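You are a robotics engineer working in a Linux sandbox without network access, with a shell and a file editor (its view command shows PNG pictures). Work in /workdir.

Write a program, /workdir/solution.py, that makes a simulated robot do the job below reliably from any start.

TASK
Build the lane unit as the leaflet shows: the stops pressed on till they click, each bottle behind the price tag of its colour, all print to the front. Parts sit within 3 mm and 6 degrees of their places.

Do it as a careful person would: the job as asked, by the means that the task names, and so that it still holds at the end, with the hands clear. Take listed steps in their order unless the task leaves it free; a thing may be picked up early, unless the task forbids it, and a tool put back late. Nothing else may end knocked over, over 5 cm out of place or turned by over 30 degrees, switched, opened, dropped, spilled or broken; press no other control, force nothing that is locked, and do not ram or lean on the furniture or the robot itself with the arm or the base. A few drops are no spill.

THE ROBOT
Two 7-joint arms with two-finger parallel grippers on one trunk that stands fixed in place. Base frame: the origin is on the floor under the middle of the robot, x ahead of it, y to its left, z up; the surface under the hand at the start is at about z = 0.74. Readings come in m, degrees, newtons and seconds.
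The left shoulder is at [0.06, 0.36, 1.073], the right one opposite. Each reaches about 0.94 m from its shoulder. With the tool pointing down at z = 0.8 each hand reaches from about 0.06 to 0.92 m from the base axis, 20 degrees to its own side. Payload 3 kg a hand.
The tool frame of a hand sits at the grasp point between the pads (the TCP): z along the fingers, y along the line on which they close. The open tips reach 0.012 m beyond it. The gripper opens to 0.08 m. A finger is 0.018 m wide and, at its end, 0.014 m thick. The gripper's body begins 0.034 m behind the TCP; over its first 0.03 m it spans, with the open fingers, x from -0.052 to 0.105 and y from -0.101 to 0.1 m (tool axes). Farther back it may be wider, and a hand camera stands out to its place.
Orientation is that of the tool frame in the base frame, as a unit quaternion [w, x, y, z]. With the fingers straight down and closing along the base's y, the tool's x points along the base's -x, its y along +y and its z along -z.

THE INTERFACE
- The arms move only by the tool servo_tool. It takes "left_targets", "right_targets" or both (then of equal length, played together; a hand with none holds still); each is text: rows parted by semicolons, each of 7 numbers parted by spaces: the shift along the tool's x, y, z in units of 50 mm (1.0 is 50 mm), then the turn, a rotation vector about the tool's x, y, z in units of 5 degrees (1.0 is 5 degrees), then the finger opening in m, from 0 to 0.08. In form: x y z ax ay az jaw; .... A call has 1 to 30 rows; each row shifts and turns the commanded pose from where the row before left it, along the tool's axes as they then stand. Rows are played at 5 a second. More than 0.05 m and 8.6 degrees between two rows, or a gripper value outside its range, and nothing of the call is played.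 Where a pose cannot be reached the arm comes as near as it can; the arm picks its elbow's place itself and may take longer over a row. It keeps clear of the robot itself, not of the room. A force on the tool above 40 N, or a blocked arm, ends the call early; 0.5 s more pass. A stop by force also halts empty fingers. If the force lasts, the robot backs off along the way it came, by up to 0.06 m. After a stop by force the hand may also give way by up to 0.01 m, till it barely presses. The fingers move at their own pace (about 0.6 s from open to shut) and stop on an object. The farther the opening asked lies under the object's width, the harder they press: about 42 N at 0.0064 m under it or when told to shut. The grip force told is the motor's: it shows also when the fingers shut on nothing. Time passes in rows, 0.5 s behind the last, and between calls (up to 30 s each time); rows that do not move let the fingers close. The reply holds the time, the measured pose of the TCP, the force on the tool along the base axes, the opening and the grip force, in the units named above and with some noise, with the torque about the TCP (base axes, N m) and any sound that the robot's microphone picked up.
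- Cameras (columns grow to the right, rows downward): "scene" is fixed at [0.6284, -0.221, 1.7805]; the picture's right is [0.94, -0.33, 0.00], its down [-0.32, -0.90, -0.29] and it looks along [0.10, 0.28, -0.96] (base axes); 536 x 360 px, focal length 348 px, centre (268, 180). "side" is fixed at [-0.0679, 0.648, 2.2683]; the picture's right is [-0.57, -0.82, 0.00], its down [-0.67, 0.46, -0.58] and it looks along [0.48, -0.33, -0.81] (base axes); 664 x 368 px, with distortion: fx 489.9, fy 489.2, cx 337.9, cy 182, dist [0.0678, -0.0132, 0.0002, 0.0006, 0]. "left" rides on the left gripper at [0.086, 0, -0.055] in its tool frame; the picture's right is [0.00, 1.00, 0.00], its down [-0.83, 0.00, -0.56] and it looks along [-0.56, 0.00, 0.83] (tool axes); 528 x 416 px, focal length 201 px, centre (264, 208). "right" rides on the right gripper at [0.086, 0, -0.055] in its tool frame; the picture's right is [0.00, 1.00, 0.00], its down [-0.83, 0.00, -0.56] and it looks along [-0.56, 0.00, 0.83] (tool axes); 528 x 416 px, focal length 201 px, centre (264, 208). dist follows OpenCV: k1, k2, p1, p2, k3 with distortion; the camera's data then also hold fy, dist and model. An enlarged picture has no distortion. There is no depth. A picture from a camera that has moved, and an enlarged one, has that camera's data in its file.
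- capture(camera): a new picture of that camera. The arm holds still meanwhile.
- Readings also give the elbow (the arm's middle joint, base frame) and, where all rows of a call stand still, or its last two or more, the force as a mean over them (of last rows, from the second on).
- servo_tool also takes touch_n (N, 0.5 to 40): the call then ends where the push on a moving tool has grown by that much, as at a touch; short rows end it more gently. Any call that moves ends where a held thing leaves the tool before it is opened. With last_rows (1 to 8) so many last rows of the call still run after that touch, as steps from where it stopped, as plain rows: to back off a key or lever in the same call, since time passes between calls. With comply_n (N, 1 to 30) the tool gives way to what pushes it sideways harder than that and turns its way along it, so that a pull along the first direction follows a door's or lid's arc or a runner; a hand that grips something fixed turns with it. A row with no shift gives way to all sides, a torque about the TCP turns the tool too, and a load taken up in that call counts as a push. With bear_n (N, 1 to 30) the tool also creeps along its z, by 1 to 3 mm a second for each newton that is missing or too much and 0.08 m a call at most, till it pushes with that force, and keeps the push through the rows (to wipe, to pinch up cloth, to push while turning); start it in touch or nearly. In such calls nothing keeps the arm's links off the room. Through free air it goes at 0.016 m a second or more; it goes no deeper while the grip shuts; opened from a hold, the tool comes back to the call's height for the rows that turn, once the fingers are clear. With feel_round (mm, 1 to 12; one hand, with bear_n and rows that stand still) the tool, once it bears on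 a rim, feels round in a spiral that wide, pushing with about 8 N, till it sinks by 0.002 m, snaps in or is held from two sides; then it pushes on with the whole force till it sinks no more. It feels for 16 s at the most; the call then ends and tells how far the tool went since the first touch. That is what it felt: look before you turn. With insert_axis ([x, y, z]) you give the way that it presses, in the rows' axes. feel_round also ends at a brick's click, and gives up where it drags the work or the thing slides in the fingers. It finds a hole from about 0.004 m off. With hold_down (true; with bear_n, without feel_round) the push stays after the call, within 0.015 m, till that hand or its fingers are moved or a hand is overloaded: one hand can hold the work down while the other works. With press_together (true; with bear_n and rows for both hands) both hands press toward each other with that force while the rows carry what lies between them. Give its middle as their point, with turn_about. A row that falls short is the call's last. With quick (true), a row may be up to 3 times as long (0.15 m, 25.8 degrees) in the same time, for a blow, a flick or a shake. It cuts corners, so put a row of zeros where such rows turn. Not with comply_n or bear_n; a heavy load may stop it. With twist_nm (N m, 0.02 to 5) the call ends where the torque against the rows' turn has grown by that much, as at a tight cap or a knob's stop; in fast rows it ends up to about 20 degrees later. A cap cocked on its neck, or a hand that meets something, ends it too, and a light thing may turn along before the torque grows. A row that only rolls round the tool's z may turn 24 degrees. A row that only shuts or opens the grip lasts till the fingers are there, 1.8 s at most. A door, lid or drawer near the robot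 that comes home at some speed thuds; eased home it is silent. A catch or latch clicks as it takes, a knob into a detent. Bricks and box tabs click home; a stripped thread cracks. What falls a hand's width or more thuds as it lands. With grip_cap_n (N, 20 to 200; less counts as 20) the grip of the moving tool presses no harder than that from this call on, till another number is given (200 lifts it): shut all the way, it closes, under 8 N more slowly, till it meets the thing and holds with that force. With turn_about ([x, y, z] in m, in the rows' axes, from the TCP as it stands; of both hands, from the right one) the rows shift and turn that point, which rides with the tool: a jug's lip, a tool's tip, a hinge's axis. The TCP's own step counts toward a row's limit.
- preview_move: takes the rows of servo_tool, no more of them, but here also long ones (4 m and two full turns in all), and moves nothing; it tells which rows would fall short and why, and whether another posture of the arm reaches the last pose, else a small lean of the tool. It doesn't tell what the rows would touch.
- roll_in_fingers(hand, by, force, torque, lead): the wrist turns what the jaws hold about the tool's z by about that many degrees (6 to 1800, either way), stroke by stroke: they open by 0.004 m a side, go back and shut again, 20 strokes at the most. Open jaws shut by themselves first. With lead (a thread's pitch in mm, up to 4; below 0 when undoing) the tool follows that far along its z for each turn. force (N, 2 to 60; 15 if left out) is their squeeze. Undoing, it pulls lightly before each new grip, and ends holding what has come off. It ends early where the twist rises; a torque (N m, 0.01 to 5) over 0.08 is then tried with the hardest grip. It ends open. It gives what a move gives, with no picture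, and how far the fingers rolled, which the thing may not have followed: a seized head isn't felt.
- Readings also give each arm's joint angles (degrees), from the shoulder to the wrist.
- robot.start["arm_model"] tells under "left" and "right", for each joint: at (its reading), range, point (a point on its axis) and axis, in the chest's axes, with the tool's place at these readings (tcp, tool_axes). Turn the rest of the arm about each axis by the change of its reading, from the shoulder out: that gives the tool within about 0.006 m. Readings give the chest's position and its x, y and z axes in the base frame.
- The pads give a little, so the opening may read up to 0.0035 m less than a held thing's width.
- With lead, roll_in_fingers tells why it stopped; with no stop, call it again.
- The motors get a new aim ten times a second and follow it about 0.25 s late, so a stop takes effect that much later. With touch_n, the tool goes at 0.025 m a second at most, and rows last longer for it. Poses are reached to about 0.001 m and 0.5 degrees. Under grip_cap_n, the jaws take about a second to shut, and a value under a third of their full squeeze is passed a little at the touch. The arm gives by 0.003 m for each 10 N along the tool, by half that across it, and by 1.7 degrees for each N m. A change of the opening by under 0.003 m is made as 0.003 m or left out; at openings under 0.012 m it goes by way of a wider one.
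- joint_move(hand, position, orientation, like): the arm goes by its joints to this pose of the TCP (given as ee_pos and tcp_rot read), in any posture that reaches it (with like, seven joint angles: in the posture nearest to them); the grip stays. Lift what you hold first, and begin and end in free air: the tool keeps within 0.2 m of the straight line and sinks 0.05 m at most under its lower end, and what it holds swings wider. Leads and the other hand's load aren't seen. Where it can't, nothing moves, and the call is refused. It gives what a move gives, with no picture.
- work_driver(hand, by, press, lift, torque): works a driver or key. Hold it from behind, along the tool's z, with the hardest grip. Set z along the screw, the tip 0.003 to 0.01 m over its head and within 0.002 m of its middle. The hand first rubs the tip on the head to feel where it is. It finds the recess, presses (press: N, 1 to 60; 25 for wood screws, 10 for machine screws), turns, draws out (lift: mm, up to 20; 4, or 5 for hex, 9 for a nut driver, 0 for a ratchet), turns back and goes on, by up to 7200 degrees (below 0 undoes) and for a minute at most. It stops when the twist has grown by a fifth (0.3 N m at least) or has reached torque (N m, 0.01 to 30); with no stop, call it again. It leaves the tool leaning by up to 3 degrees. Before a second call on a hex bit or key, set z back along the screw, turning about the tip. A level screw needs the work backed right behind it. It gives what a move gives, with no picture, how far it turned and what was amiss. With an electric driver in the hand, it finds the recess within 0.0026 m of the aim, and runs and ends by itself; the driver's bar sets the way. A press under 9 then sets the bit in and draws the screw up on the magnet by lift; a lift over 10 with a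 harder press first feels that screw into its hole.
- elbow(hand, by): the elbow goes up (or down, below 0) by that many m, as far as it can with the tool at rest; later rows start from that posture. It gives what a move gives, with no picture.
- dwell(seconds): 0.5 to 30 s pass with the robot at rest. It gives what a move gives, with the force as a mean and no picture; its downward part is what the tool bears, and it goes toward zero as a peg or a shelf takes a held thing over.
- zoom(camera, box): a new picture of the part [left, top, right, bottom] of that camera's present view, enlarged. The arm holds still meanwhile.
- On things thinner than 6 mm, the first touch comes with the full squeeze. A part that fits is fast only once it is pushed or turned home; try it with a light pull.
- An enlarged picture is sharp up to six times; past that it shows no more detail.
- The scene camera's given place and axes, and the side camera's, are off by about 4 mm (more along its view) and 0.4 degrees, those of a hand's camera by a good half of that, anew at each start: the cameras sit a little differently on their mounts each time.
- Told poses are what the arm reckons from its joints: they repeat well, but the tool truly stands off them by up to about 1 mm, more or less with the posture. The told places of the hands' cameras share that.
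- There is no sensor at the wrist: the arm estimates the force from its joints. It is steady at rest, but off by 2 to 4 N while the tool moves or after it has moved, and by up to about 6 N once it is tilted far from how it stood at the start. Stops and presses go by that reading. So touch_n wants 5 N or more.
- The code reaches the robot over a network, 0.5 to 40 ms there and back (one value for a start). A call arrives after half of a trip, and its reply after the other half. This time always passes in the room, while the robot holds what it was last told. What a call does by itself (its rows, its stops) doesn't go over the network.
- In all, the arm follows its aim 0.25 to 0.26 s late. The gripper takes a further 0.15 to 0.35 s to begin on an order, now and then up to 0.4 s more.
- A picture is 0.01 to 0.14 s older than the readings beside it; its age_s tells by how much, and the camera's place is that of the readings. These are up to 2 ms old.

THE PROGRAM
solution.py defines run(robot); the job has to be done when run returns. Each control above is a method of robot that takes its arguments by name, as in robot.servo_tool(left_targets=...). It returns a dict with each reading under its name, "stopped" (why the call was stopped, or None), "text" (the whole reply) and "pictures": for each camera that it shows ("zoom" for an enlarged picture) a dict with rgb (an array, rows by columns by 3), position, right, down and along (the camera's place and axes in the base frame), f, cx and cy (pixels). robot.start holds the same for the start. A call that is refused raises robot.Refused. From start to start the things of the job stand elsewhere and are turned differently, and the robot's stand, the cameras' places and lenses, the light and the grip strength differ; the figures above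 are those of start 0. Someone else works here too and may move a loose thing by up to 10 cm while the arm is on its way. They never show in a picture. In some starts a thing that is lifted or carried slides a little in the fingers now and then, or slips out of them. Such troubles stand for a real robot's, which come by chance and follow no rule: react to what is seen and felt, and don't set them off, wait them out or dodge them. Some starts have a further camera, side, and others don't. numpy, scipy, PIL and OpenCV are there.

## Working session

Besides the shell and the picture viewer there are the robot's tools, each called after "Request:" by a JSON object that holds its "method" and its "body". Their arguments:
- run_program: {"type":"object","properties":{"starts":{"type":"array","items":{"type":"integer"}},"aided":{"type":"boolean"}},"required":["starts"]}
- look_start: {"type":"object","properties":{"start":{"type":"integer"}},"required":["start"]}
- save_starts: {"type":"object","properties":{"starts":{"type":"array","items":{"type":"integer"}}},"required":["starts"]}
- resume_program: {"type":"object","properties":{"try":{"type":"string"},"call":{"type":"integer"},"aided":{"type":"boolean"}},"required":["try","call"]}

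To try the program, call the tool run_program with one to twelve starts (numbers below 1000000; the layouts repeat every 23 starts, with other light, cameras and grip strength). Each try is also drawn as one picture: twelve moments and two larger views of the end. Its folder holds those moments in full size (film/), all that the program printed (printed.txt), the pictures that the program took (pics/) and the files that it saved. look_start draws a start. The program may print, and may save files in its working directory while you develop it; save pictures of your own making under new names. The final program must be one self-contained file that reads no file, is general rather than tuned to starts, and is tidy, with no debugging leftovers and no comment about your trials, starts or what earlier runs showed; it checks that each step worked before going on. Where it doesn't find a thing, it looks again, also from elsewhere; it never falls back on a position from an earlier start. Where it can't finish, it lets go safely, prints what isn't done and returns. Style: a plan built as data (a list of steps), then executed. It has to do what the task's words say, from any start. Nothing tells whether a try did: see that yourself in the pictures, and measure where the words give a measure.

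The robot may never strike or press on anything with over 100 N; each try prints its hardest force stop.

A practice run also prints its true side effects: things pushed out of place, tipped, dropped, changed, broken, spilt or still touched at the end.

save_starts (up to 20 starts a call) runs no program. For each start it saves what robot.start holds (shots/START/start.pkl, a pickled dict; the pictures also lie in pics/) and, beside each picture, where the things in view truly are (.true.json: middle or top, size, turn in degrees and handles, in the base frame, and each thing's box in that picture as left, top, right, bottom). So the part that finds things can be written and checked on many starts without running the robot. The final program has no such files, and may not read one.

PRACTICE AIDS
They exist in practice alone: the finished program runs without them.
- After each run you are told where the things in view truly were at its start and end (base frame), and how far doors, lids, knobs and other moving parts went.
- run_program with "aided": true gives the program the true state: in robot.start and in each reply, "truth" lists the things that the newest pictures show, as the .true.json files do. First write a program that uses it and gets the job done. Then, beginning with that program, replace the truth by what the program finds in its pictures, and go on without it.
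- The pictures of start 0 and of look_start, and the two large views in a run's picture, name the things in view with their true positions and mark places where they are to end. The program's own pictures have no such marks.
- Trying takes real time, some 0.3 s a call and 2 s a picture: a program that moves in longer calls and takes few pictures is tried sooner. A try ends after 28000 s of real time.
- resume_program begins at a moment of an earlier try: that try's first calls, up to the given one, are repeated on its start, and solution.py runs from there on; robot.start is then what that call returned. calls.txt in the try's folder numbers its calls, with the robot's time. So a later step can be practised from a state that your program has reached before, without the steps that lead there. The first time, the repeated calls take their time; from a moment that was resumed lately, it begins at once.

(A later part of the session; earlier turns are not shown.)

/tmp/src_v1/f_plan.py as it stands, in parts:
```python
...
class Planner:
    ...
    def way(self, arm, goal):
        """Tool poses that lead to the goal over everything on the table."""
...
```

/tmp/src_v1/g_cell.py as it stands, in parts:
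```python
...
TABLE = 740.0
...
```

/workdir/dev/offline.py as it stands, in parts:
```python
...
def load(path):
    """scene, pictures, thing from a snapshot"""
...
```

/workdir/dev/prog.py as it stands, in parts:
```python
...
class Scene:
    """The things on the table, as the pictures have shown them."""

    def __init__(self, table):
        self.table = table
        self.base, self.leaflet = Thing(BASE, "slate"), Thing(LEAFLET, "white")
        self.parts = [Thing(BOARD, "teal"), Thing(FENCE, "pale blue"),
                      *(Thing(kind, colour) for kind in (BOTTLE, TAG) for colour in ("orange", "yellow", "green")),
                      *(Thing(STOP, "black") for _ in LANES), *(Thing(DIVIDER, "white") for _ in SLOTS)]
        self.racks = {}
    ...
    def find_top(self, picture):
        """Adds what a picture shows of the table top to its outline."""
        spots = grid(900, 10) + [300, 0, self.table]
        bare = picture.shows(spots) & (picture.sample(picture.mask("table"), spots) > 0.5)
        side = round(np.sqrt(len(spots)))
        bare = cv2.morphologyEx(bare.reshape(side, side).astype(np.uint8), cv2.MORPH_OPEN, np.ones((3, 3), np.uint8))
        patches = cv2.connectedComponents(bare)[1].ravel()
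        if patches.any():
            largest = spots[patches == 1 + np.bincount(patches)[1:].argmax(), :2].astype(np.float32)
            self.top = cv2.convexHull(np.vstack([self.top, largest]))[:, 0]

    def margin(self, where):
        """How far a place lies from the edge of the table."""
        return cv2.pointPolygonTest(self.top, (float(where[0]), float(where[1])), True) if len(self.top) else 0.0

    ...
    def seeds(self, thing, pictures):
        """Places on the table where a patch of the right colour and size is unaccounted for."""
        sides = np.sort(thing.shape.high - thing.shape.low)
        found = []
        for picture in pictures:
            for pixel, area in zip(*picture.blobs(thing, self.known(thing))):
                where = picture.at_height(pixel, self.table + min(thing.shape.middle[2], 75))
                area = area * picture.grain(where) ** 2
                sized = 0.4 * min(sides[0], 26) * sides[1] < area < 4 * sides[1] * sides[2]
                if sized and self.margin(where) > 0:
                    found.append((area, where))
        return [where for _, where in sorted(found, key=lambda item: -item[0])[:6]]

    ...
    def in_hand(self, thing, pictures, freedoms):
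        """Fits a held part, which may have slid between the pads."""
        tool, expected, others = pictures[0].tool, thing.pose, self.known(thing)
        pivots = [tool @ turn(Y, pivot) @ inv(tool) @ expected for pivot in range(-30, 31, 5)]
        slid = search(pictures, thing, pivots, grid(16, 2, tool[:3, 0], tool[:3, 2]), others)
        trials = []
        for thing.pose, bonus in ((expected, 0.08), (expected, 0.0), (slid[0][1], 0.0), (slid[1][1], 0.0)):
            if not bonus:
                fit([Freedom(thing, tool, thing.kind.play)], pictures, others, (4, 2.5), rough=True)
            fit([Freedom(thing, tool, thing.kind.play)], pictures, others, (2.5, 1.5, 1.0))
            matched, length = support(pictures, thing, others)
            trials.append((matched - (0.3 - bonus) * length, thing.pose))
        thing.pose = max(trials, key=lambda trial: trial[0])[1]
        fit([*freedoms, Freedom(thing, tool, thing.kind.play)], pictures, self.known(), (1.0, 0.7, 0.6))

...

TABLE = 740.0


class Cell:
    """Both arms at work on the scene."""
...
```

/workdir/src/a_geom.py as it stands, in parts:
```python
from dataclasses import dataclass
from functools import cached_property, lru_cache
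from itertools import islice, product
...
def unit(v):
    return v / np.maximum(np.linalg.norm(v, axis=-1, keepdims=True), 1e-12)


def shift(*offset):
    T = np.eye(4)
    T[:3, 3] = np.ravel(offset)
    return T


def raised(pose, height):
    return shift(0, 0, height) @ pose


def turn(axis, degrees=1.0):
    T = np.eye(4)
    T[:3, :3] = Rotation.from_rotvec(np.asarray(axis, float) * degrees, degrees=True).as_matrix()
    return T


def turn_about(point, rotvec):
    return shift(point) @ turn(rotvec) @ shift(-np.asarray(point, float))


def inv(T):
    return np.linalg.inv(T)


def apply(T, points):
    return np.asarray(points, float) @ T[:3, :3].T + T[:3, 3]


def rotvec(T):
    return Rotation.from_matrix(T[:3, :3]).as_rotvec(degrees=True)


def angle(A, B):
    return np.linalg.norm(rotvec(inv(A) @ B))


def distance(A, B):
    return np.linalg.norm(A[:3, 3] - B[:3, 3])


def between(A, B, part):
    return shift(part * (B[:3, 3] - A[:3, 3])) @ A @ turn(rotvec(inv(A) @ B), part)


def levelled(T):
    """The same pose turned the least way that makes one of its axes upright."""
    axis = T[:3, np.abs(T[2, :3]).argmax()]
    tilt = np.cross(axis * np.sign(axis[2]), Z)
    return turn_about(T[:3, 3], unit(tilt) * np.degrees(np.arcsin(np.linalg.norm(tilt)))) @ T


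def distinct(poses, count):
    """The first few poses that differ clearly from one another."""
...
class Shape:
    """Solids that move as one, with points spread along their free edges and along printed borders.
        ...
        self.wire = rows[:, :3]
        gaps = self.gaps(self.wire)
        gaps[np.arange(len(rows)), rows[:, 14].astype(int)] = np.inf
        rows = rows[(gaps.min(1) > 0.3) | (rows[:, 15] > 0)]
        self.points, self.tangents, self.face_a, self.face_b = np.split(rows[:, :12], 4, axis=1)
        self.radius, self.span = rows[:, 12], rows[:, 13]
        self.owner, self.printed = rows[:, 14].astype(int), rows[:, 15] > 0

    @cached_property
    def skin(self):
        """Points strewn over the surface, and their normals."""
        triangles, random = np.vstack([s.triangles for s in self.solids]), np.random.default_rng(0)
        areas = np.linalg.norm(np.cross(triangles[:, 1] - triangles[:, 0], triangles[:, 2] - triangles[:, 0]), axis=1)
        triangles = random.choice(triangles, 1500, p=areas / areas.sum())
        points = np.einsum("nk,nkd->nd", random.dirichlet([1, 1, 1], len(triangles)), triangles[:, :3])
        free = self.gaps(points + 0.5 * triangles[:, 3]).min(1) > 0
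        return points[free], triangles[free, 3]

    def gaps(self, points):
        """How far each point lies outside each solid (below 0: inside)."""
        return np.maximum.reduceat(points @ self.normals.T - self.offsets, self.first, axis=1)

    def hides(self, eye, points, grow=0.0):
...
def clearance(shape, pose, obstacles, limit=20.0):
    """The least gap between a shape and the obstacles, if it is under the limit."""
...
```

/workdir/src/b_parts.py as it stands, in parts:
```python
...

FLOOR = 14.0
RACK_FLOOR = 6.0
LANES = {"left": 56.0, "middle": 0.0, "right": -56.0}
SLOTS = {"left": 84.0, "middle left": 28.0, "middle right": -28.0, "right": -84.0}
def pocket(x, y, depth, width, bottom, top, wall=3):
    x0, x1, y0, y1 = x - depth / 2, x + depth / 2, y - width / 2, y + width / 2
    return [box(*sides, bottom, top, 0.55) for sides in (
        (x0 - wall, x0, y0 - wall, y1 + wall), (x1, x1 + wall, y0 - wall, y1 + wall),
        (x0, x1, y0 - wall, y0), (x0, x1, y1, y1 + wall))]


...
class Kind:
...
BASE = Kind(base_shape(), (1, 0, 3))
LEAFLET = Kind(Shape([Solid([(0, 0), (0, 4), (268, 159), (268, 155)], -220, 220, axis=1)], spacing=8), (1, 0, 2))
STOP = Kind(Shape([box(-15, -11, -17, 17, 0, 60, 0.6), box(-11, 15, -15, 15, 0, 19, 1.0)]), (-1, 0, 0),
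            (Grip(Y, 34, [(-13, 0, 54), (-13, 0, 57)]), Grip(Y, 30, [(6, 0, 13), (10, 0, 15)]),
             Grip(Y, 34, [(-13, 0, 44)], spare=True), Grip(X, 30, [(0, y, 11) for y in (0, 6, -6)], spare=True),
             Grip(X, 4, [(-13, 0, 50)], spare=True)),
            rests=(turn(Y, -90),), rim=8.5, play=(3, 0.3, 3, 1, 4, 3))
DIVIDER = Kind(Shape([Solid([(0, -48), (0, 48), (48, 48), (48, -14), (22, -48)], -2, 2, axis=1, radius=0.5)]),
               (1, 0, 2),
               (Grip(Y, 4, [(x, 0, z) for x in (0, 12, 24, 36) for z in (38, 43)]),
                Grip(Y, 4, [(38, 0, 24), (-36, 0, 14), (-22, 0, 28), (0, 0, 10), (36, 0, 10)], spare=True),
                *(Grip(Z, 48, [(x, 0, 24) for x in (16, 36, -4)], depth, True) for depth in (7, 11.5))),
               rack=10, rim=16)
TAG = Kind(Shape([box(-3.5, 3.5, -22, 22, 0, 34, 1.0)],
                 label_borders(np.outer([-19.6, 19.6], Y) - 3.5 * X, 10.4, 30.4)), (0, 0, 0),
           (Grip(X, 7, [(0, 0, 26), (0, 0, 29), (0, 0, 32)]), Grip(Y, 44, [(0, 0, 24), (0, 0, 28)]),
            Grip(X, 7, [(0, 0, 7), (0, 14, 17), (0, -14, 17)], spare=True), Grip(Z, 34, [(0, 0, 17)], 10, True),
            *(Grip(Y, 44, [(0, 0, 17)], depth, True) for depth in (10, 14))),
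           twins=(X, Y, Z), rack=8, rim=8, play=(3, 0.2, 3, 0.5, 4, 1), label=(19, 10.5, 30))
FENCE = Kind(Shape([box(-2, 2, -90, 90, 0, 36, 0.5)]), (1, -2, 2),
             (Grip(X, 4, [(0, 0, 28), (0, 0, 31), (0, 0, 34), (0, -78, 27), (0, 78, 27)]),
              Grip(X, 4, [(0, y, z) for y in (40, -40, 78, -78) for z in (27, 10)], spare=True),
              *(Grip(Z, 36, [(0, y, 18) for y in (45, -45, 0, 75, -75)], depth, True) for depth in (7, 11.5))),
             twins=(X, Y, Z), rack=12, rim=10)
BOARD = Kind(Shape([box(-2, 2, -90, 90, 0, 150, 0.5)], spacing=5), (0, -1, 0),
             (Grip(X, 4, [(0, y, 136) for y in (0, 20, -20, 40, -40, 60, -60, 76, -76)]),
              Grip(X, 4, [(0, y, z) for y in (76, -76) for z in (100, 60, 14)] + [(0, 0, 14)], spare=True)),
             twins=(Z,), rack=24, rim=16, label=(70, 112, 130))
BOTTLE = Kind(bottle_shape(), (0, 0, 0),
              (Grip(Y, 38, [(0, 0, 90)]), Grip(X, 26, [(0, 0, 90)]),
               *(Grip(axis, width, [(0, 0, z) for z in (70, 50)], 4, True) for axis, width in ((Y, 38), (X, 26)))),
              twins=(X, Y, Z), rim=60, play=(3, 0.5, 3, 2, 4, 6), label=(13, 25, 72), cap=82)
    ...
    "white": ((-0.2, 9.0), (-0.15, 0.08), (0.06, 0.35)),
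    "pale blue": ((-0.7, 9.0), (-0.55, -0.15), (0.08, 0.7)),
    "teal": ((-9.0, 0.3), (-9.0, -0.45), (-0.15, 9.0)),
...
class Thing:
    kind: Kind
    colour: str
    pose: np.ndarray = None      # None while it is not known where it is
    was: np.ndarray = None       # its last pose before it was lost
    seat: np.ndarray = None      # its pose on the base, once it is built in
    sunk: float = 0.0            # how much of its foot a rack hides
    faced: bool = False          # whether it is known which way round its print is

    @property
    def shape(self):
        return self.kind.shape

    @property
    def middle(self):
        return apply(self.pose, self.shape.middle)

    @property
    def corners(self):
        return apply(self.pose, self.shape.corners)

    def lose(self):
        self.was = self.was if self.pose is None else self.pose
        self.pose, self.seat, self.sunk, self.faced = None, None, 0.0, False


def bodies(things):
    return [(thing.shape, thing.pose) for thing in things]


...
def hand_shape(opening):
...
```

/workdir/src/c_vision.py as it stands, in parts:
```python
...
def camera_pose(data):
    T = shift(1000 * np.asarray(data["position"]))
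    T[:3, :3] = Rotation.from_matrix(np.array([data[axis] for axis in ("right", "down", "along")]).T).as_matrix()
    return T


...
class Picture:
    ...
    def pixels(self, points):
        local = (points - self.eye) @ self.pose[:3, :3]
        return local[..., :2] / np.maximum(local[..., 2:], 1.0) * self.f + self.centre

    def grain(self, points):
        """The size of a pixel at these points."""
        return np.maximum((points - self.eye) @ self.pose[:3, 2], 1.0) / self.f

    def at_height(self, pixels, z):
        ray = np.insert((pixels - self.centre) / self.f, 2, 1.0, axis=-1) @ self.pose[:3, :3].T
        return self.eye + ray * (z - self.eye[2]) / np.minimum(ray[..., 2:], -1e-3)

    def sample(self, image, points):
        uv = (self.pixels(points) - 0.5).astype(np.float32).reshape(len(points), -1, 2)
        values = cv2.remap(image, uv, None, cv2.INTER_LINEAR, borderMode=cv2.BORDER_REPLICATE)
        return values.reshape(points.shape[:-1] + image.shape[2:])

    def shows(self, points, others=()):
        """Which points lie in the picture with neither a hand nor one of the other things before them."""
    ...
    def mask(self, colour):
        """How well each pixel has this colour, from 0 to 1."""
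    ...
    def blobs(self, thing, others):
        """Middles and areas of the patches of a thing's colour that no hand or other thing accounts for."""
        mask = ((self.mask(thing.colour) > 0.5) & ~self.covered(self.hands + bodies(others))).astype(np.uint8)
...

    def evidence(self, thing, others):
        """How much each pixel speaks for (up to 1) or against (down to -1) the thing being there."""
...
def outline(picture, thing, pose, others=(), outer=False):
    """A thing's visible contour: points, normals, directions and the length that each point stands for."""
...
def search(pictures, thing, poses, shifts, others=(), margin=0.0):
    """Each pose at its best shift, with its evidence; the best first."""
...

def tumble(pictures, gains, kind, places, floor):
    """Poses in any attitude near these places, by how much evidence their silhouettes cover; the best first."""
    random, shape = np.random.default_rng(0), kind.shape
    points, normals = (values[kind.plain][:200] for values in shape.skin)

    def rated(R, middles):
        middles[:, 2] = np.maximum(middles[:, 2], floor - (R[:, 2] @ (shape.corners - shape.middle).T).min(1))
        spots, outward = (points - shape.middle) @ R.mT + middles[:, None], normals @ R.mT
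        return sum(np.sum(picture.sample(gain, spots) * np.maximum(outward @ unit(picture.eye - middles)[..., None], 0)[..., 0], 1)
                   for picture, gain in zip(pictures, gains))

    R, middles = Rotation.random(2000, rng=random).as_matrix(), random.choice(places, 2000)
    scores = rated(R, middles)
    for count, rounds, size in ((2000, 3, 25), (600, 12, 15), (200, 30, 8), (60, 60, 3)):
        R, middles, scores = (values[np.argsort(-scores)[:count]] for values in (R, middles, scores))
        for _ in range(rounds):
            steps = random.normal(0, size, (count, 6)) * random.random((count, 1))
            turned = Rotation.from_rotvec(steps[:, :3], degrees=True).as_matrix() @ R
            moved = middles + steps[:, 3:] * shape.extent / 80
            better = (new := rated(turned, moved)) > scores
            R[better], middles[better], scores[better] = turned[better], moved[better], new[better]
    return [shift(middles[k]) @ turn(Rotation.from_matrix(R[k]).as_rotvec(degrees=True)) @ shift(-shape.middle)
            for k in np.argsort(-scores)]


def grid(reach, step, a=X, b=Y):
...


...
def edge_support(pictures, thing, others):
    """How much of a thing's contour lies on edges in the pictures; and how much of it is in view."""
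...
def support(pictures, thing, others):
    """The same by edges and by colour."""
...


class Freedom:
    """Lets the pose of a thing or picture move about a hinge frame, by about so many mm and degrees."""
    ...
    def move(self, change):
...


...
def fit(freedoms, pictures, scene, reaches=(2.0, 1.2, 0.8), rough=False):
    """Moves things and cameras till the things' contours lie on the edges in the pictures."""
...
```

```bash
cd /workdir && W=170 dev/lg 012_start1 | tail -n +151; cat runs/013_start1/log.txt | tail -40 | cut -c1-250
```

```text
[375] register True sup 0.54 e 0.55 len 11.2 (764.4 0.7 739.7)(0.2 -0.2 -0.2) ['(-0.00 -0.00 0.00 -0.11 0.10 0.06)', '(-0.23 0.01 -0.94 -0.05 -0.23 0.03)']
[375] in_hand bottle/orange sup 0.76 e 0.72 len 13.8 slid (0.4 0.0 -0.8)(-0.7 0.2 -2.1) on base (-21.0 -56.2 84.7)(-0.0 -0.0 1.9)
[377]   felt False part on base (-20.4 -55.0 77.0)(-0.1 0.0 -0.5) from (-21.1 -56.5 84.8)(0.0 0.0 0.2)
[379]   felt True part on base (-20.5 -56.0 14.5)(-0.1 0.0 0.1) from (-21.0 -55.9 77.1)(0.0 0.0 0.2)
[381] ===== green bottle 605s
[384] check bottle/yellow sup 0.82 e 0.83 len 5.8 moved (1.2 -0.6 -0.3)(0.0 -0.0 -0.6)
[384] check bottle/green sup 0.68 e 0.68 len 8.2 moved (1.0 -0.8 -0.1)(0.0 -0.0 -1.0)
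[384] TAKE bottle/green right 4 (0 0 90) w 38 lean20 r617 q-7 -> lean20 r659 q37 final
[393]   felt False part on base (-21.2 55.9 83.9)(-0.0 -0.1 0.1) from (-19.9 56.3 109.7)(0.2 0.0 0.0)
[396] register True sup 0.52 e 0.52 len 10.6 (764.1 0.0 739.7)(0.2 -0.2 0.2) ['(-0.00 -0.02 0.02 -0.10 0.34 -0.18)', '(1.23 0.77 -2.63 0.04 -0.35 0.04)']
[396] in_hand bottle/green sup 0.80 e 0.71 len 13.9 slid (0.9 0.1 -1.0)(0.7 -0.3 1.2) on base (-21.0 56.4 84.5)(-0.4 -0.4 -1.7)
[398]   felt False part on base (-20.7 55.4 77.4)(-0.2 0.3 0.3) from (-20.5 57.6 84.3)(0.1 -0.2 -0.3)
[407]   felt True part on base (-20.7 56.1 14.2)(-0.0 0.0 -0.2) from (-21.5 56.3 77.1)(-0.0 -0.1 -0.2)
[409] ===== yellow bottle 634s
[412] check bottle/yellow sup 0.56 e 0.49 len 5.1 moved (-2.8 3.6 -0.4)(0.0 -0.0 4.6)
[412] TAKE bottle/yellow right 11 (0 0 90) w 26 lean10 r693 q-98 -> lean10 r668 q-65 final
[422]   felt False part on base (-20.5 0.3 84.2)(0.3 0.0 -0.5) from (-19.1 1.3 109.8)(0.2 -0.1 0.1)
[425] register True sup 0.48 e 0.50 len 10.1 (763.8 -5.2 739.9)(0.2 -0.3 0.1) ['(0.02 -0.01 0.04 -0.15 0.18 -0.06)', '(0.23 -0.08 -3.55 0.26 -0.06 0.00)']
[425] in_hand bottle/yellow sup 0.59 e 0.53 len 9.8 slid (2.0 -0.1 -3.3)(-0.4 -1.0 3.7) on base (-21.8 3.7 86.8)(1.1 1.2 -3.9)
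[427]   felt False part on base (-21.6 0.0 76.9)(0.1 0.2 -0.2) from (-20.0 -0.0 86.6)(-0.2 -0.0 0.2)
[430] register True sup 0.59 e 0.56 len 9.5 (764.7 0.5 739.3)(0.2 -0.3 -0.0) ['(0.00 -0.01 0.01 0.07 0.03 -0.08)', '(-0.15 -0.47 -1.94 -0.04 -0.04 0.17)']
[430] in_hand bottle/yellow sup 0.59 e 0.56 len 9.4 slid (-0.4 0.2 0.6)(0.1 0.3 -0.1) on base (-22.4 -5.0 77.5)(-0.2 -0.1 0.1)
[432]   felt False part on base (-20.5 0.6 76.9)(0.3 0.2 0.0) from (-20.1 0.2 80.1)(-0.2 -0.2 -0.0)
[435] register True sup 0.60 e 0.58 len 9.5 (764.7 0.6 739.3)(0.1 -0.3 -0.0) ['(0.01 -0.00 0.02 -0.01 0.00 -0.10)', '(-0.41 -0.17 -1.92 0.01 0.02 0.13)']
[435] in_hand bottle/yellow sup 0.63 e 0.61 len 9.2 slid (0.4 -0.1 -0.1)(1.1 0.9 -0.4) on base (-19.1 -1.2 77.0)(-0.6 -1.0 0.3)
[437]   felt False part on base (-21.2 0.3 76.9)(-0.0 0.3 0.3) from (-20.5 0.6 79.7)(0.1 -0.2 -0.2)
[441]   felt True part on base (-20.8 0.2 15.2)(0.1 -0.1 0.2) from (-21.0 -0.0 77.0)(-0.2 0.3 -0.3)
[443] ===== back board 672s
[446] check board/teal sup 0.51 e 0.65 len 3.7 moved (0.6 20.9 -0.0)(0.0 -0.0 0.7)
[448] check board/teal sup 0.60 e 0.91 len 3.7 moved (0.2 -22.7 0.2)(0.0 0.0 -0.6)
[450] check board/teal sup 0.48 e 0.61 len 3.7 moved (-0.5 27.0 -0.1)(0.0 -0.0 0.7)
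[452] check board/teal sup 0.60 e 0.91 len 3.7 moved (-0.1 -25.8 0.2)(0.0 0.0 -0.7)
[454] check board/teal sup 0.47 e 0.66 len 5.2 moved (-0.3 27.4 -0.1)(0.0 -0.1 0.6)
[454] TROUBLE back board the part does not stay where it is seen
[456] ===== back board 681s
[458] check board/teal sup 0.57 e 0.87 len 3.7 moved (0.1 -24.7 0.3)(0.0 0.0 -0.6)
[460] check board/teal sup 0.56 e 0.81 len 3.7 moved (-0.0 2.4 0.1)(0.0 0.0 0.2)
[460] TAKE board/teal left 48 (0 78 136) w 4 lean25 r712 q-97 -> lean25 r707 q-77 final
[468] TROUBLE back board the left arm was stopped: stopped in row 3 (left hand): the force on the tool passed its limit at 50 N (the readings are from after the stop); th
[470] Traceback (most recent call last):
  File "solution.py", line 1326, in execute
    do_step(cell, step, part)
    ~~~~~~~^^^^^^^^^^^^^^^^^^
  File "solution.py", line 1435, in do_step
    try: return _do(cell,step,*a)
                ~~~^^^^^^^^^^^^^^
  File "solution.py", line 1308, in do_step
    cell.take(part, move)
    ~~~~~~~~~^^^^^^^^^^^^
  File "solution.py", line 1381, in f
    r=o(self,*a,**k)
  File "solution.py", line 1168, in take
    arm.follow([shift(45 * up) @ arm.pose], 10)
    ~~~~~~~~~~^^^^^^^^^^^^^^^^^^^^^^^^^^^^^^^^^
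  File "solution.py", line 791, in follow
    raise Trouble(f"the {self.name} arm was stopped: {stopped}")
<run_path>.Trouble: the left arm was stopped: stopped in row 3 (left hand): the force on the tool passed its limit at 50 N (the readings are from after the stop); the com

During handling of the above exception, another exception occurred:

Traceback (most recent call last):
  File "solution.py", line 1450, in run
    try: _run(r)
         ~~~~^^^
  File "solution.py", line 1338, in run
    execute(cell, plan)
    ~~~~~~~^^^^^^^^^^^^
  File "solution.py", line 1332, in execute
    cell.recover()
    ~~~~~~~~~~~~^^
  File "solution.py", line 1268, in recover
    self.put_away(arm)
    ~~~~~~~~~~~~~^^^^^
  File "solution.py", line 1258, in put_away
    return self.set_down(thing, min(filter(None, moves), key=lambda move: move.price))
           ~~~~~~~~~~~~~^^^^^^^^^^^^^^^^^^^^^^^^^^^^^^^^^^^^^^^^^^^^^^^^^^^^^^^^^^^^^^
  File "solution.py", line 1178, in set_down
    self.go(arm, raised(tool, 20))
    ~~~~~~~^^^^^^^^^^^^^^^^^^^^^^^
  File "solution.py", line 1076, in go
    return arm.follow(self.planner.way(arm, goal))
           ~~~~~~~~~~^^^^^^^^^^^^^^^^^^^^^^^^^^^^^
  File "solution.py", line 791, in follow
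    raise Trouble(f"the {self.name} arm was stopped: {stopped}")
<run_path>.Trouble: the left arm was stopped: stopped in row 2 (left hand): the force on the tool passed its limit at 75 N (the readings are from after the stop); the com

[470] END 691s
[5]     r t=1.2 3  (560.1 -250.2 1079.9) F (0.6 0.0 0.9) op 23.9 
[7]     l t=6.3 23  (597.2 37.8 961.1) F (-0.3 -0.1 -1.3) op 47.9 left hand out of reach, approached as far as the arm can: row 23 (row 23: joint 7 at its end (1 is at the shoulder); short by 0.008 m and 7.0 degrees)
[14]     r t=9.5 13  (549.7 19.9 975.2) F (0.5 3.4 1.2) op 23.9 
[14] END 7s
```

View /workdir/runs/012_start1/film.png

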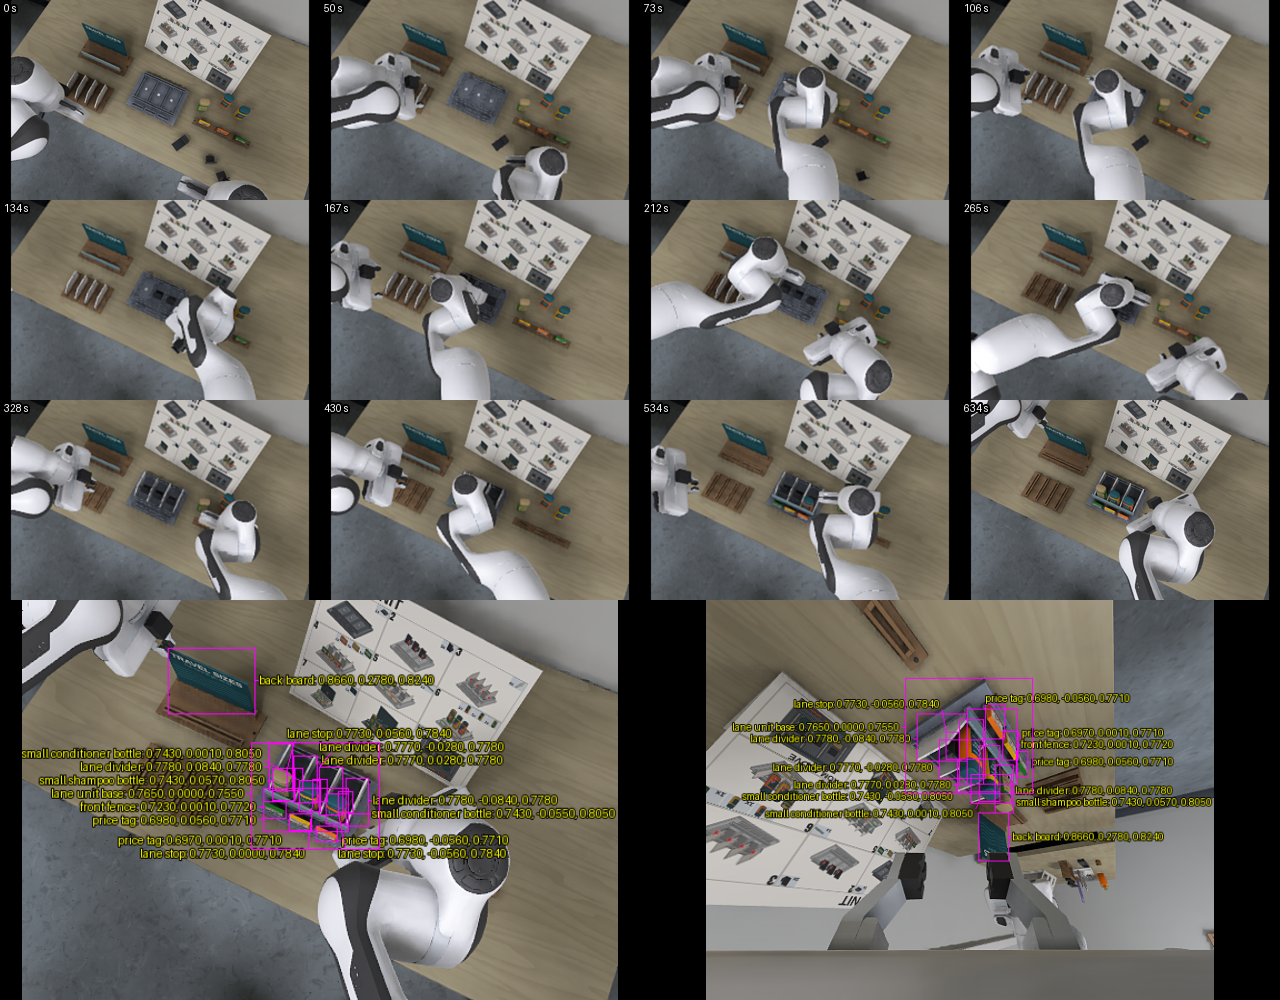

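```bash
cd /workdir && python3 - <<'EOF'
import re
p='src/b_parts.py'; s=open(p).read()
s=s.replace('''FLOOR = 14.0
RACK_FLOOR = 6.0
''','''TABLE = 740.0
FLOOR = 14.0                 # of the base, over the table
RACK_FLOOR = 6.0
''')
s=s.replace('''    @cached_property
    def plain(self):
        """Which points of the skin have the part's own colour."""
        (points, normals), (half, low, high) = self.shape.skin, self.label
        _, y, z = points.T
        return (z < self.cap) & ~((normals[:, 0] < -0.5) & (np.abs(y) < half) & (z > low) & (z < high))
''','''    def plain(self, turned=np.eye(4)):
        """Which points of the skin, turned so, have the part's own colour."""
        (points, normals), (half, low, high) = self.shape.skin, self.label
        _, y, z = apply(turned, points).T
        return (z < self.cap) & ~((normals @ turned[0, :3] < -0.5) & (np.abs(y) < half) & (z > low) & (z < high))

    @cached_property
    def holder(self):
        x, y, _ = self.shape.high
        floor = box(-x - 14, x + 14, -y - 22, y + 22, -RACK_FLOOR, 0)
        return Kind(Shape([floor, *pocket(0, 0, 2 * x + 1, 2 * y + 1, 0, self.rack, 4)], spacing=5))
''')
s=s.replace('''    def lose(self):''','''    @property
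    def resting(self):
        """Whether it stands in its rack or lies flat on the table."""
        flat = angle(self.pose, levelled(self.pose)) < 0.5 and abs(self.corners[:, 2].min() - TABLE) < 1
        return flat or self.sunk > 0

    def lose(self):''')
open(p,'w').write(s)
p='src/c_vision.py'; s=open(p).read()
s=s.replace("def tumble(pictures, gains, kind, places, floor):","def tumble(pictures, gains, kind, places):")
s=s.replace("values[kind.plain][:200]","values[kind.plain()][:200]").replace("middles[:, 2], floor - (R","middles[:, 2], TABLE - (R")
s=s.replace('''        return sum(np.sum(picture.sample(gain, spots) * np.maximum(outward @ unit(picture.eye - middles)[..., None], 0)[..., 0], 1)
                   for picture, gain in zip(pictures, gains))
''','''        facing = [np.einsum("nkd,nd->nk", outward, unit(picture.eye - middles)) for picture in pictures]
        return np.sum([p.sample(gain, spots) for p, gain in zip(pictures, gains)] * np.maximum(facing, 0), axis=(0, 2))
''')
open(p,'w').write(s)
p='src/a_geom.py'; s=open(p).read()
s=s.replace("from dataclasses import dataclass\n","import heapq\nfrom collections import Counter\nfrom dataclasses import dataclass, field\n")
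open(p,'w').write(s)
EOF
cat > src/d_scene.py <<'EOF'


# ---------------------------------------------------------------- what stands where

def on_table(shape, pose, height=0.0):
    return raised(pose, TABLE + height - apply(pose, shape.corners)[:, 2].min())


def freedom_of(thing, slack):
    """A resting thing may only slide and spin; any other may move every way."""
    held_back = 0.02 if thing.resting else slack
    return Freedom(thing, shift(thing.middle), (slack, slack, held_back, held_back, held_back, slack))


class Scene:
    """The things on the table, as the pictures have shown them."""

    def __init__(self):
        self.base, self.leaflet = Thing(BASE, "slate"), Thing(LEAFLET, "white")
        self.parts = [Thing(BOARD, "teal"), Thing(FENCE, "pale blue"),
                      *(Thing(kind, colour) for kind in (BOTTLE, TAG) for colour in ("orange", "yellow", "green")),
                      *(Thing(STOP, "black") for _ in LANES), *(Thing(DIVIDER, "white") for _ in SLOTS)]
        self.racks = {}
        self.top = np.zeros((0, 2), np.float32)

    def known(self, *but):
        for part in self.parts:
            if part.seat is not None:
                part.pose = None if self.base.pose is None else self.base.pose @ part.seat
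        things = (self.base, self.leaflet, *self.racks.values(), *self.parts)
        return [thing for thing in things if thing.pose is not None and thing not in but]

    def obstacles(self, *but):
        return bodies(self.known(*but))

    def note_racks(self):
        self.racks |= {part: Thing(part.kind.holder, "table", part.pose) for part in self.parts if part.sunk}

    def find_top(self, picture):
        """Adds what a picture shows of the table top to its outline."""
        spots = grid(900, 10) + [300, 0, TABLE]
        bare = picture.shows(spots) & (picture.sample(picture.mask("table"), spots) > 0.5)
        side = round(np.sqrt(len(spots)))
        bare = cv2.morphologyEx(bare.reshape(side, side).astype(np.uint8), cv2.MORPH_OPEN, np.ones((3, 3), np.uint8))
        patches = cv2.connectedComponents(bare)[1].ravel()
        if patches.any():
            largest = spots[patches == 1 + np.bincount(patches)[1:].argmax(), :2].astype(np.float32)
            self.top = cv2.convexHull(np.vstack([self.top, largest]))[:, 0]

    def margin(self, where):
        """How far a place lies from the edge of the table."""
        return cv2.pointPolygonTest(self.top, (float(where[0]), float(where[1])), True) if len(self.top) else 0.0

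    def find_leaflet(self, pictures):
        behind = self.base.pose[:3, 3] + 230 * X
        poses = [shift(behind + y * Y) @ turn(Z, yaw) for y, yaw in product((-200, 0, 200), range(-36, 37, 4))]
        score, pose = search(pictures, self.leaflet, poses, grid(144, 12), self.known(self.leaflet), 9)[0]
        if score > 100:
            self.leaflet.pose = pose
            fit([freedom_of(self.leaflet, 10)], pictures, self.known(), (12, 8, 5), rough=True)

    def seeds(self, thing, pictures, others):
        """Places on the table where a patch of the right colour and size is unaccounted for."""
        sides = np.sort(thing.shape.high - thing.shape.low)
        found = []
        for picture in pictures:
            for pixel, area in zip(*picture.blobs(thing, others)):
                where = picture.at_height(pixel, TABLE + min(thing.shape.middle[2], 75))
                area = area * picture.grain(where) ** 2
                if 0.4 * min(sides[0], 26) * sides[1] < area < 4 * sides[1] * sides[2] and self.margin(where) > 0:
                    found.append((area, where))
        return [where for _, where in sorted(found, key=lambda item: -item[0])[:6]]

    def standing(self, thing, pictures, others):
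        """Likely poses of a thing that rests as it comes."""
        shape, trials = thing.shape, []
        reach = 12 + shape.extent / 4
        step = max(2.5, reach / 8)
        for where, rest in product(self.seeds(thing, pictures, others), (np.eye(4), *thing.kind.rests)):
            poses = [on_table(shape, shift(where) @ turn(Z, yaw) @ rest @ shift(-shape.middle),
                              RACK_FLOOR if thing.sunk else 0) for yaw in range(-90, 270, 10)]
            trials += search(pictures, thing, poses, grid(reach, step), others, 0.5 * step)
        return distinct((pose for _, pose in sorted(trials, key=lambda trial: -trial[0])), 6)

    def fallen(self, thing, pictures, others):
        """Likely poses, in any attitude, of a part around the place where it was lost."""
        gains = [picture.evidence(thing, others) for picture in pictures]
        ground = [spot for spot in grid(300, 6) + [*thing.was[:2, 3], TABLE] if self.margin(spot) > 0]
        spots = np.reshape(ground, (-1, 1, 3)) + np.outer(np.arange(2, 50 + thing.shape.extent / 2, 6), Z)
        votes = sum(picture.sample(gain, spots) for picture, gain in zip(pictures, gains))
        if votes.max() < 0.5:
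            return []
        return distinct(tumble(pictures, gains, thing.kind, spots[votes > 0.7 * votes.max()]), 6)

    def judge(self, thing, pictures, pose, rough):
        """Fits a thing from this pose on; gives the merit of the result, and that pose."""
        thing.pose = pose
        others = self.known(thing)
        if rough:
            fit([freedom_of(thing, 10)], pictures, others, (6, 4, 2.5), rough=True)
        fit([freedom_of(thing, 3)], pictures, others, (2.5, 2.0, 1.2, 0.8))
        matched, length = support(pictures, thing, self.known(thing))
        gap = min(clearance(thing.shape, thing.pose, self.obstacles(thing)), thing.corners[:, 2].min() - TABLE)
        doubt = 0.35 - 0.05 * (thing.resting + (not rough)) + 0.03 * max(abs(gap) - 2, 0) * (not thing.sunk)
        return (matched - doubt * length if length > 2.5 * thing.shape.extent else -np.inf), thing.pose

    def find(self, thing, pictures):
        """Looks for a thing all over the pictures."""
        before, thing.pose, rack = thing.pose, None, self.racks.get(thing)
        thing.sunk = thing.kind.rack if rack is None and thing.was is None else 0.0
        others = self.known(thing)
        guesses = self.standing(thing, pictures, others)
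        if thing.was is not None and thing.kind.grips:
            guesses += self.fallen(thing, pictures, others)
        trials = [self.judge(thing, pictures, pose, True) for pose in guesses]
        hints = [pose for pose in (before, rack and rack.pose) if pose is not None]
        for _, pose in trials:
            flat = on_table(thing.shape, levelled(pose))
            if not thing.sunk and 0.5 < angle(pose, flat) < 12:
                hints.append(shift(apply(pose, thing.shape.middle)[:2] - apply(flat, thing.shape.middle)[:2], 0) @ flat)
        trials += [self.judge(thing, pictures, pose, False) for pose in hints]
        merit, thing.pose = max(trials, key=lambda trial: trial[0], default=(0, None))
        if merit <= 0:
            thing.pose = before
            return thing.lose()
        if before is None or angle(before, thing.pose) > 30:
            thing.faced = False
        self.face(thing, pictures, next(pose for pose in (before, thing.was, np.eye(4)) if pose is not None))

    def check(self, thing, pictures):
        """Makes sure that a thing in view is where it was, or finds where it is now."""
        before = thing.pose
        merit, thing.pose = max((self.judge(thing, pictures, before, rough) for rough in (False, True)),
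                                key=lambda trial: trial[0])
        matched, length = support(pictures, thing, self.known(thing))
        if merit == -np.inf:
            thing.pose = before
        elif matched < 0.45 * length:
            thing.pose = thing.was = before
            self.find(thing, pictures)
        else:
            self.face(thing, pictures, before)
            self.note_racks()

    def face(self, thing, pictures, like):
        """Tells by its print and cap which way round a part is; in doubt, it is like this pose."""
        kind, others = thing.kind, self.known(thing)
        if thing.faced:
            return
        points, normals = kind.shape.skin
        spots, outward, agreement = apply(thing.pose, points), normals @ thing.pose[:3, :3].T, 0.0
        for picture in pictures:
            facing = np.sum(outward * unit(picture.eye - spots), axis=1)
            seen = picture.shows(spots, others) & (facing > 0.2) & (points[:, 2] > thing.sunk)
            agreement += (picture.sample(picture.mask(thing.colour), spots) - 0.8) * facing * seen
        turns = [turn_about(kind.shape.middle, 180 * axis) for axis in (0 * Z, *kind.twins)
                 if axis[2] or not axis.any() or thing.was is not None]
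        scores = np.array([agreement @ kind.plain(turned) for turned in turns])
        likely = [thing.pose @ turned for turned, score in zip(turns, scores) if score > scores.max() - 4]
        thing.pose = min(likely, key=lambda pose: angle(pose, like))
        thing.faced = len(likely) == 1 or not any(kind.label)

    def register(self, pictures):
        """Fits the base to the pictures, and the second camera to the first; gives these freedoms."""
        base, cameras, trials = self.base, [picture.pose for picture in pictures], []
        expected = on_table(base.shape, levelled(base.pose))
        for offset in sorted(grid(5, 5), key=np.linalg.norm):
            base.pose = shift(offset) @ expected
            freedoms = [Freedom(base, shift(base.middle), (2, 2, 0.7, 0.1, 0.1, 1))]
            for picture, picture.pose, slack in zip(pictures, cameras, (0.1, 1.0)):
                freedoms.append(Freedom(picture, picture.tool, (slack, slack, slack, 0.2, 0.2, 0.2)))
            fit(freedoms, pictures, self.known(base), (3.0, 2.0, 1.5, 1.0))
            matched, length = edge_support(pictures, base, self.known(base))
            trials.append((matched / max(length, 300) - 0.08 * offset.any(), freedoms))
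            if trials[0][0] > 0.52:
                break
        share, freedoms = max(trials, key=lambda trial: trial[0])
        for freedom in freedoms:
            freedom.move(freedom.change * (share > 0.4))
        return freedoms if share > 0.4 else None

    def in_hand(self, thing, pictures, freedoms=()):
        """Fits a held part, which may have slid between the pads."""
        tool, expected, others = pictures[0].tool, thing.pose, self.known(thing)
        pivots = [tool @ turn(Y, pivot) @ inv(tool) @ expected for pivot in range(-30, 31, 5)]
        slid = search(pictures, thing, pivots, grid(20, 2, tool[:3, 0], tool[:3, 2]), others)
        trials = []
        for thing.pose, bonus in ((expected, 0.08), (expected, 0.0), (slid[0][1], 0.0), (slid[1][1], 0.0)):
            if not bonus:
                fit([Freedom(thing, tool, thing.kind.play)], pictures, others, (4, 2.5), rough=True)
            fit([Freedom(thing, tool, thing.kind.play)], pictures, others, (2.5, 1.5, 1.0))
            matched, length = support(pictures, thing, others)
            trials.append((matched - (0.3 - bonus) * length, thing.pose))
        thing.pose = max(trials, key=lambda trial: trial[0])[1]
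        self.face(thing, pictures, expected)
        fit([*freedoms, Freedom(thing, tool, thing.kind.play)], pictures, self.known(), (1.0, 0.7, 0.6))

    def sits(self, part, pictures):
        """Tells whether a part that was built in is in its place; one that is not is loose again."""
        seat, place = part.seat, self.base.pose @ part.seat
        part.seat, part.pose = None, place
        matched, length = support(pictures, part, self.known(part))
        if length > 2.5 * part.shape.extent:
            self.check(part, pictures)
        if part.pose is not None:
            off = np.linalg.norm(part.middle - apply(place, part.shape.middle)) > 2.2 or angle(part.pose, place) > 4.5
            better, whole = support(pictures, part, self.known(part))
            if not off or better * length < (matched + 0.06 * length) * whole:
                part.seat = seat
        return part.seat is not None
EOF
cat > src/e_arm.py <<'EOF'


# ---------------------------------------------------------------- one arm and its camera

DOWN = turn(Y, 180)
MOUNT = shift(86, 0, -55) @ turn(Y, -34.22) @ turn(Z, 90)
WRIST, WRIST_OFFSET, REACH = 207.0, 88.0, 714.0


class Trouble(Exception):
    """A step did not go as planned."""


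class Blocked(Trouble):
    """A hand cannot get where it should."""


class Arm:
    def __init__(self, robot, name):
        self.robot, self.name, self.side = robot, name, 1 if name == "left" else -1
        model = robot.start["arm_model"][name]
        self.shoulder = 1000 * (np.array(robot.start["chest position"]) + model["point"][0])
        self.twists = np.add(model["range"][-1], (12, -12))
        self.load, self.grip, self.width = None, None, 0.0      # the held part, its pose in the tool frame, its width
        self.clicked = False
        self.read(robot.start)
        self.jaw = round(self.opening)
        self.told_mount = inv(self.pose) @ camera_pose(robot.start["pictures"][name])
        self.told_mount[:3, :3] = MOUNT[:3, :3]
        self.mount, self.table_tone, self.other = MOUNT, None, None
        self.aside = shift(500, self.side * 420, 1050) @ DOWN

    def read(self, reply):
        w, x, y, z = reply[f"{self.name}_tcp_rot"]
        self.pose = shift(1000 * np.array(reply[f"{self.name}_ee_pos"]))
        self.pose[:3, :3] = Rotation.from_quat([x, y, z, w]).as_matrix()
        self.opening = 1000 * reply[f"{self.name}_opening"]
        self.clicked |= any(sound in reply.get("text", "").partition("heard:")[2] for sound in ("snap", "click"))

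    def call(self, control, **arguments):
        """Works a control and takes note of what both hands report."""
        reply = control(**arguments)
        self.read(reply)
        self.other.read(reply)
        for arm in (self, self.other):
            if arm.load:
                arm.load.pose = arm.pose @ arm.grip
                if arm.opening < 0.4 * arm.width or "left the tool" in (reply["stopped"] or ""):
                    arm.load.lose()
                    arm.load = None
                    raise Trouble("the part slipped out of the fingers")
        return reply

    @property
    def hand(self):
        return hand_shape(round(self.opening)), self.pose

    def posture(self, poses):
        """At these tool poses: the wrist's place, its distance from the shoulder, and the last joint's angle."""
        toward = np.einsum("...ji,...j->...i", poses[..., :3, :3], self.shoulder - poses[..., :3, 3])
        wrist = WRIST_OFFSET * unit(toward * [1, 1, 0]) - WRIST * Z
        twist = self.side * np.degrees(np.arctan2(toward[..., 1], toward[..., 0])) - self.twists.mean()
        return (np.einsum("...ij,...j->...i", poses[..., :3, :3], wrist) + poses[..., :3, 3],
                np.linalg.norm(toward - wrist, axis=-1), (twist + 180) % 360 - 180 + self.twists.mean())

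    def strain(self, poses):
        """A price for holding the tool so; infinite where the arm cannot."""
        wrist, stretch, twist = self.posture(poses)
        lean = np.degrees(np.arccos(np.clip(-poses[..., 2, 2], -1, 1)))
        price = (np.maximum(stretch - 660, 0) / 12) ** 2 + (lean / 25) ** 2 + (twist / 70) ** 2
        possible = (stretch < REACH) & (stretch > 280) & (twist > self.twists[0]) & (twist < self.twists[1])
        return np.where(possible & (wrist[..., 2] > TABLE + 80) & (lean < 110), price, np.inf)

    @staticmethod
    def rows(path, step, swing=8.0):
        rows, last = [], path[0]
        for start, goal in zip(path, path[1:]):
            count = int(max(distance(start, goal) / step, angle(start, goal) / swing)) + 1
            for k in range(count):
                pose = between(start, goal, (k + 1) / count)
                rows.append([*(inv(last) @ pose)[:3, 3], *rotvec(inv(last) @ pose)])
                last = pose
        return np.array(rows)

    def targets(self, rows):
        lines = (" ".join(f"{v:.5f}" for v in (*row[:3] / 50, *row[3:] / 5, self.jaw / 1000)) for row in rows)
        return {f"{self.name}_targets": ";".join(lines)}

    def can_follow(self, path):
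        preview = self.robot.preview_move(**self.targets(self.rows([self.pose, *path], 300, 60)))
        return "fall short" not in preview["text"]

    def play(self, rows, **options):
        """Plays rows of shifts and turns; gives the reason if they were cut short."""
        for first in range(0, len(rows), 30):
            reply = self.call(self.robot.servo_tool, **self.targets(rows[first:first + 30]), **options)
            self.fell_short = "out of reach" in reply["text"]
            if reply["stopped"] or self.fell_short and first + 30 < len(rows):
                return reply["stopped"] or "it fell short"
        return None

    def follow(self, path, step=40.0):
        stopped = self.play(self.rows([self.pose, *path], step))
        if stopped or distance(self.pose, path[-1]) > 15:
            raise Blocked(f"the {self.name} arm did not get there: {stopped or 'it fell short'}")

    def settle(self, goal, tolerance, error=None, tries=6):
        """Corrects the tool's pose till the error is within the tolerance."""
        for _ in range(tries):
            if (error() if error else distance(self.pose, goal) + angle(self.pose, goal)) < tolerance:
                return
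            self.follow([goal], 15)

    def feel(self, goal, force, step=5.0):
        """Moves toward a pose till the tool meets this force; tells whether it did."""
        ahead = unit((goal - self.pose)[:3, 3])
        if self.play(self.rows([self.pose, goal], step), touch_n=force):
            return True
        held_up = (goal - self.pose)[:3, 3] @ ahead > 2.5 and not self.fell_short
        if held_up:
            self.play(self.rows([goal, self.pose], 15))
        return held_up

    def press(self, force):
        """Pushes straight down with this force and eases off."""
        self.feel(raised(self.pose, -0.9 * force), force, 2.5)

    def set_jaw(self, opening):
        self.jaw = round(float(np.clip(opening, 0, 80)))
        self.play(np.zeros((1, 6)))

    def release(self, opening):
        self.load = None
        self.set_jaw(opening)

    def rest(self):
        self.call(self.robot.dwell, seconds=0.5)

    def snap(self, box=None):
        if box is None:
            return self.robot.capture(camera=self.name)["pictures"][self.name]
        return self.robot.zoom(camera=self.name, box=[int(v) for v in box])["pictures"]["zoom"]

    def calibrate(self):
        """Finds from the open fingers how the camera sits on the hand; tells whether that worked."""
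        picture = Picture(self.snap((132, 180, 396, 388)), MOUNT)
        if calibrate(picture, self.opening) < 0.6:
            return False
        self.mount = picture.pose
        return True

    def look(self, points=None):
        """A picture from the hand, enlarged to hold just these points."""
        box, view = None, self.robot.start["pictures"][self.name]
        if points is not None:
            whole = Picture(view, self.pose @ self.mount)
            uv = np.clip(whole.pixels(points), 0, whole.size)
            size = whole.size * np.clip(1.1 * np.max(np.ptp(uv, axis=0) / whole.size), 1 / 6, 1)
            corner = np.clip((uv.min(0) + uv.max(0) - size) / 2, 0, whole.size - size)
            box = (*corner, *corner + size)
        data = self.snap(box)
        self.pose = camera_pose(data) @ inv(self.told_mount)
        picture = Picture(data, self.pose @ self.mount, [self.hand, self.other.hand], self.table_tone)
        picture.tool = self.pose
        return picture


def viewing(target, azimuth, elevation, reach):
    """The tool pose from which its camera sees a point clear of the fingers; azimuth 0 looks ahead."""
    eye = target - reach * apply(turn(Z, azimuth) @ turn(Y, elevation), X)
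    return shift(eye) @ turn(Z, azimuth) @ turn(Y, elevation - 65) @ DOWN @ shift(-MOUNT[:3, 3])
EOF
grep -h "op [0-9]\.[0-9]" runs/012_start[1-6]/log.txt | sed 's/.*op \([0-9.]*\).*/\1/' | sort -n | uniq -c | tr '\n' ';'; grep -h "left the\|slipped" runs/012_start*/log.txt | cut -c1-260 | head -8
```

```text
      6 0.0;     16 2.8;     27 3.2;     15 3.3;     10 3.4;     16 3.5;     13 3.6;     41 3.8;     29 3.9;    108 4.0;     70 4.2;      4 5.9;      9 6.0;     20 6.2;     32 6.3;     12 6.5;[21]     r t=57.3 5  (569.5 -277.7 830.2) F (-2.1 0.1 -1.9) op 0.0 stopped in row 5 (right hand): the held thing left the tool
[21] TROUBLE right stop the part slipped out of the fingers
[47]     l t=105.8 5  (653.3 13.9 800.8) F (-1.4 -0.7 0.3) op 0.0 stopped in row 5 (left hand): the held thing left the tool
[47] TROUBLE middle stop the part slipped out of the fingers
[111]     l t=217.9 17  (635.7 24.2 811.2) F (2.9 -1.6 1.1) op 0.0 stopped in row 9 (left hand): the held thing left the tool
[111] TROUBLE left stop the part slipped out of the fingers
[136]     l t=212.4 5  (677.2 241.7 831.6) F (0.3 1.6 1.3) op 0.0 stopped in row 5 (left hand): the held thing left the tool
[136] TROUBLE middle left divider the part slipped out of the fingers
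```

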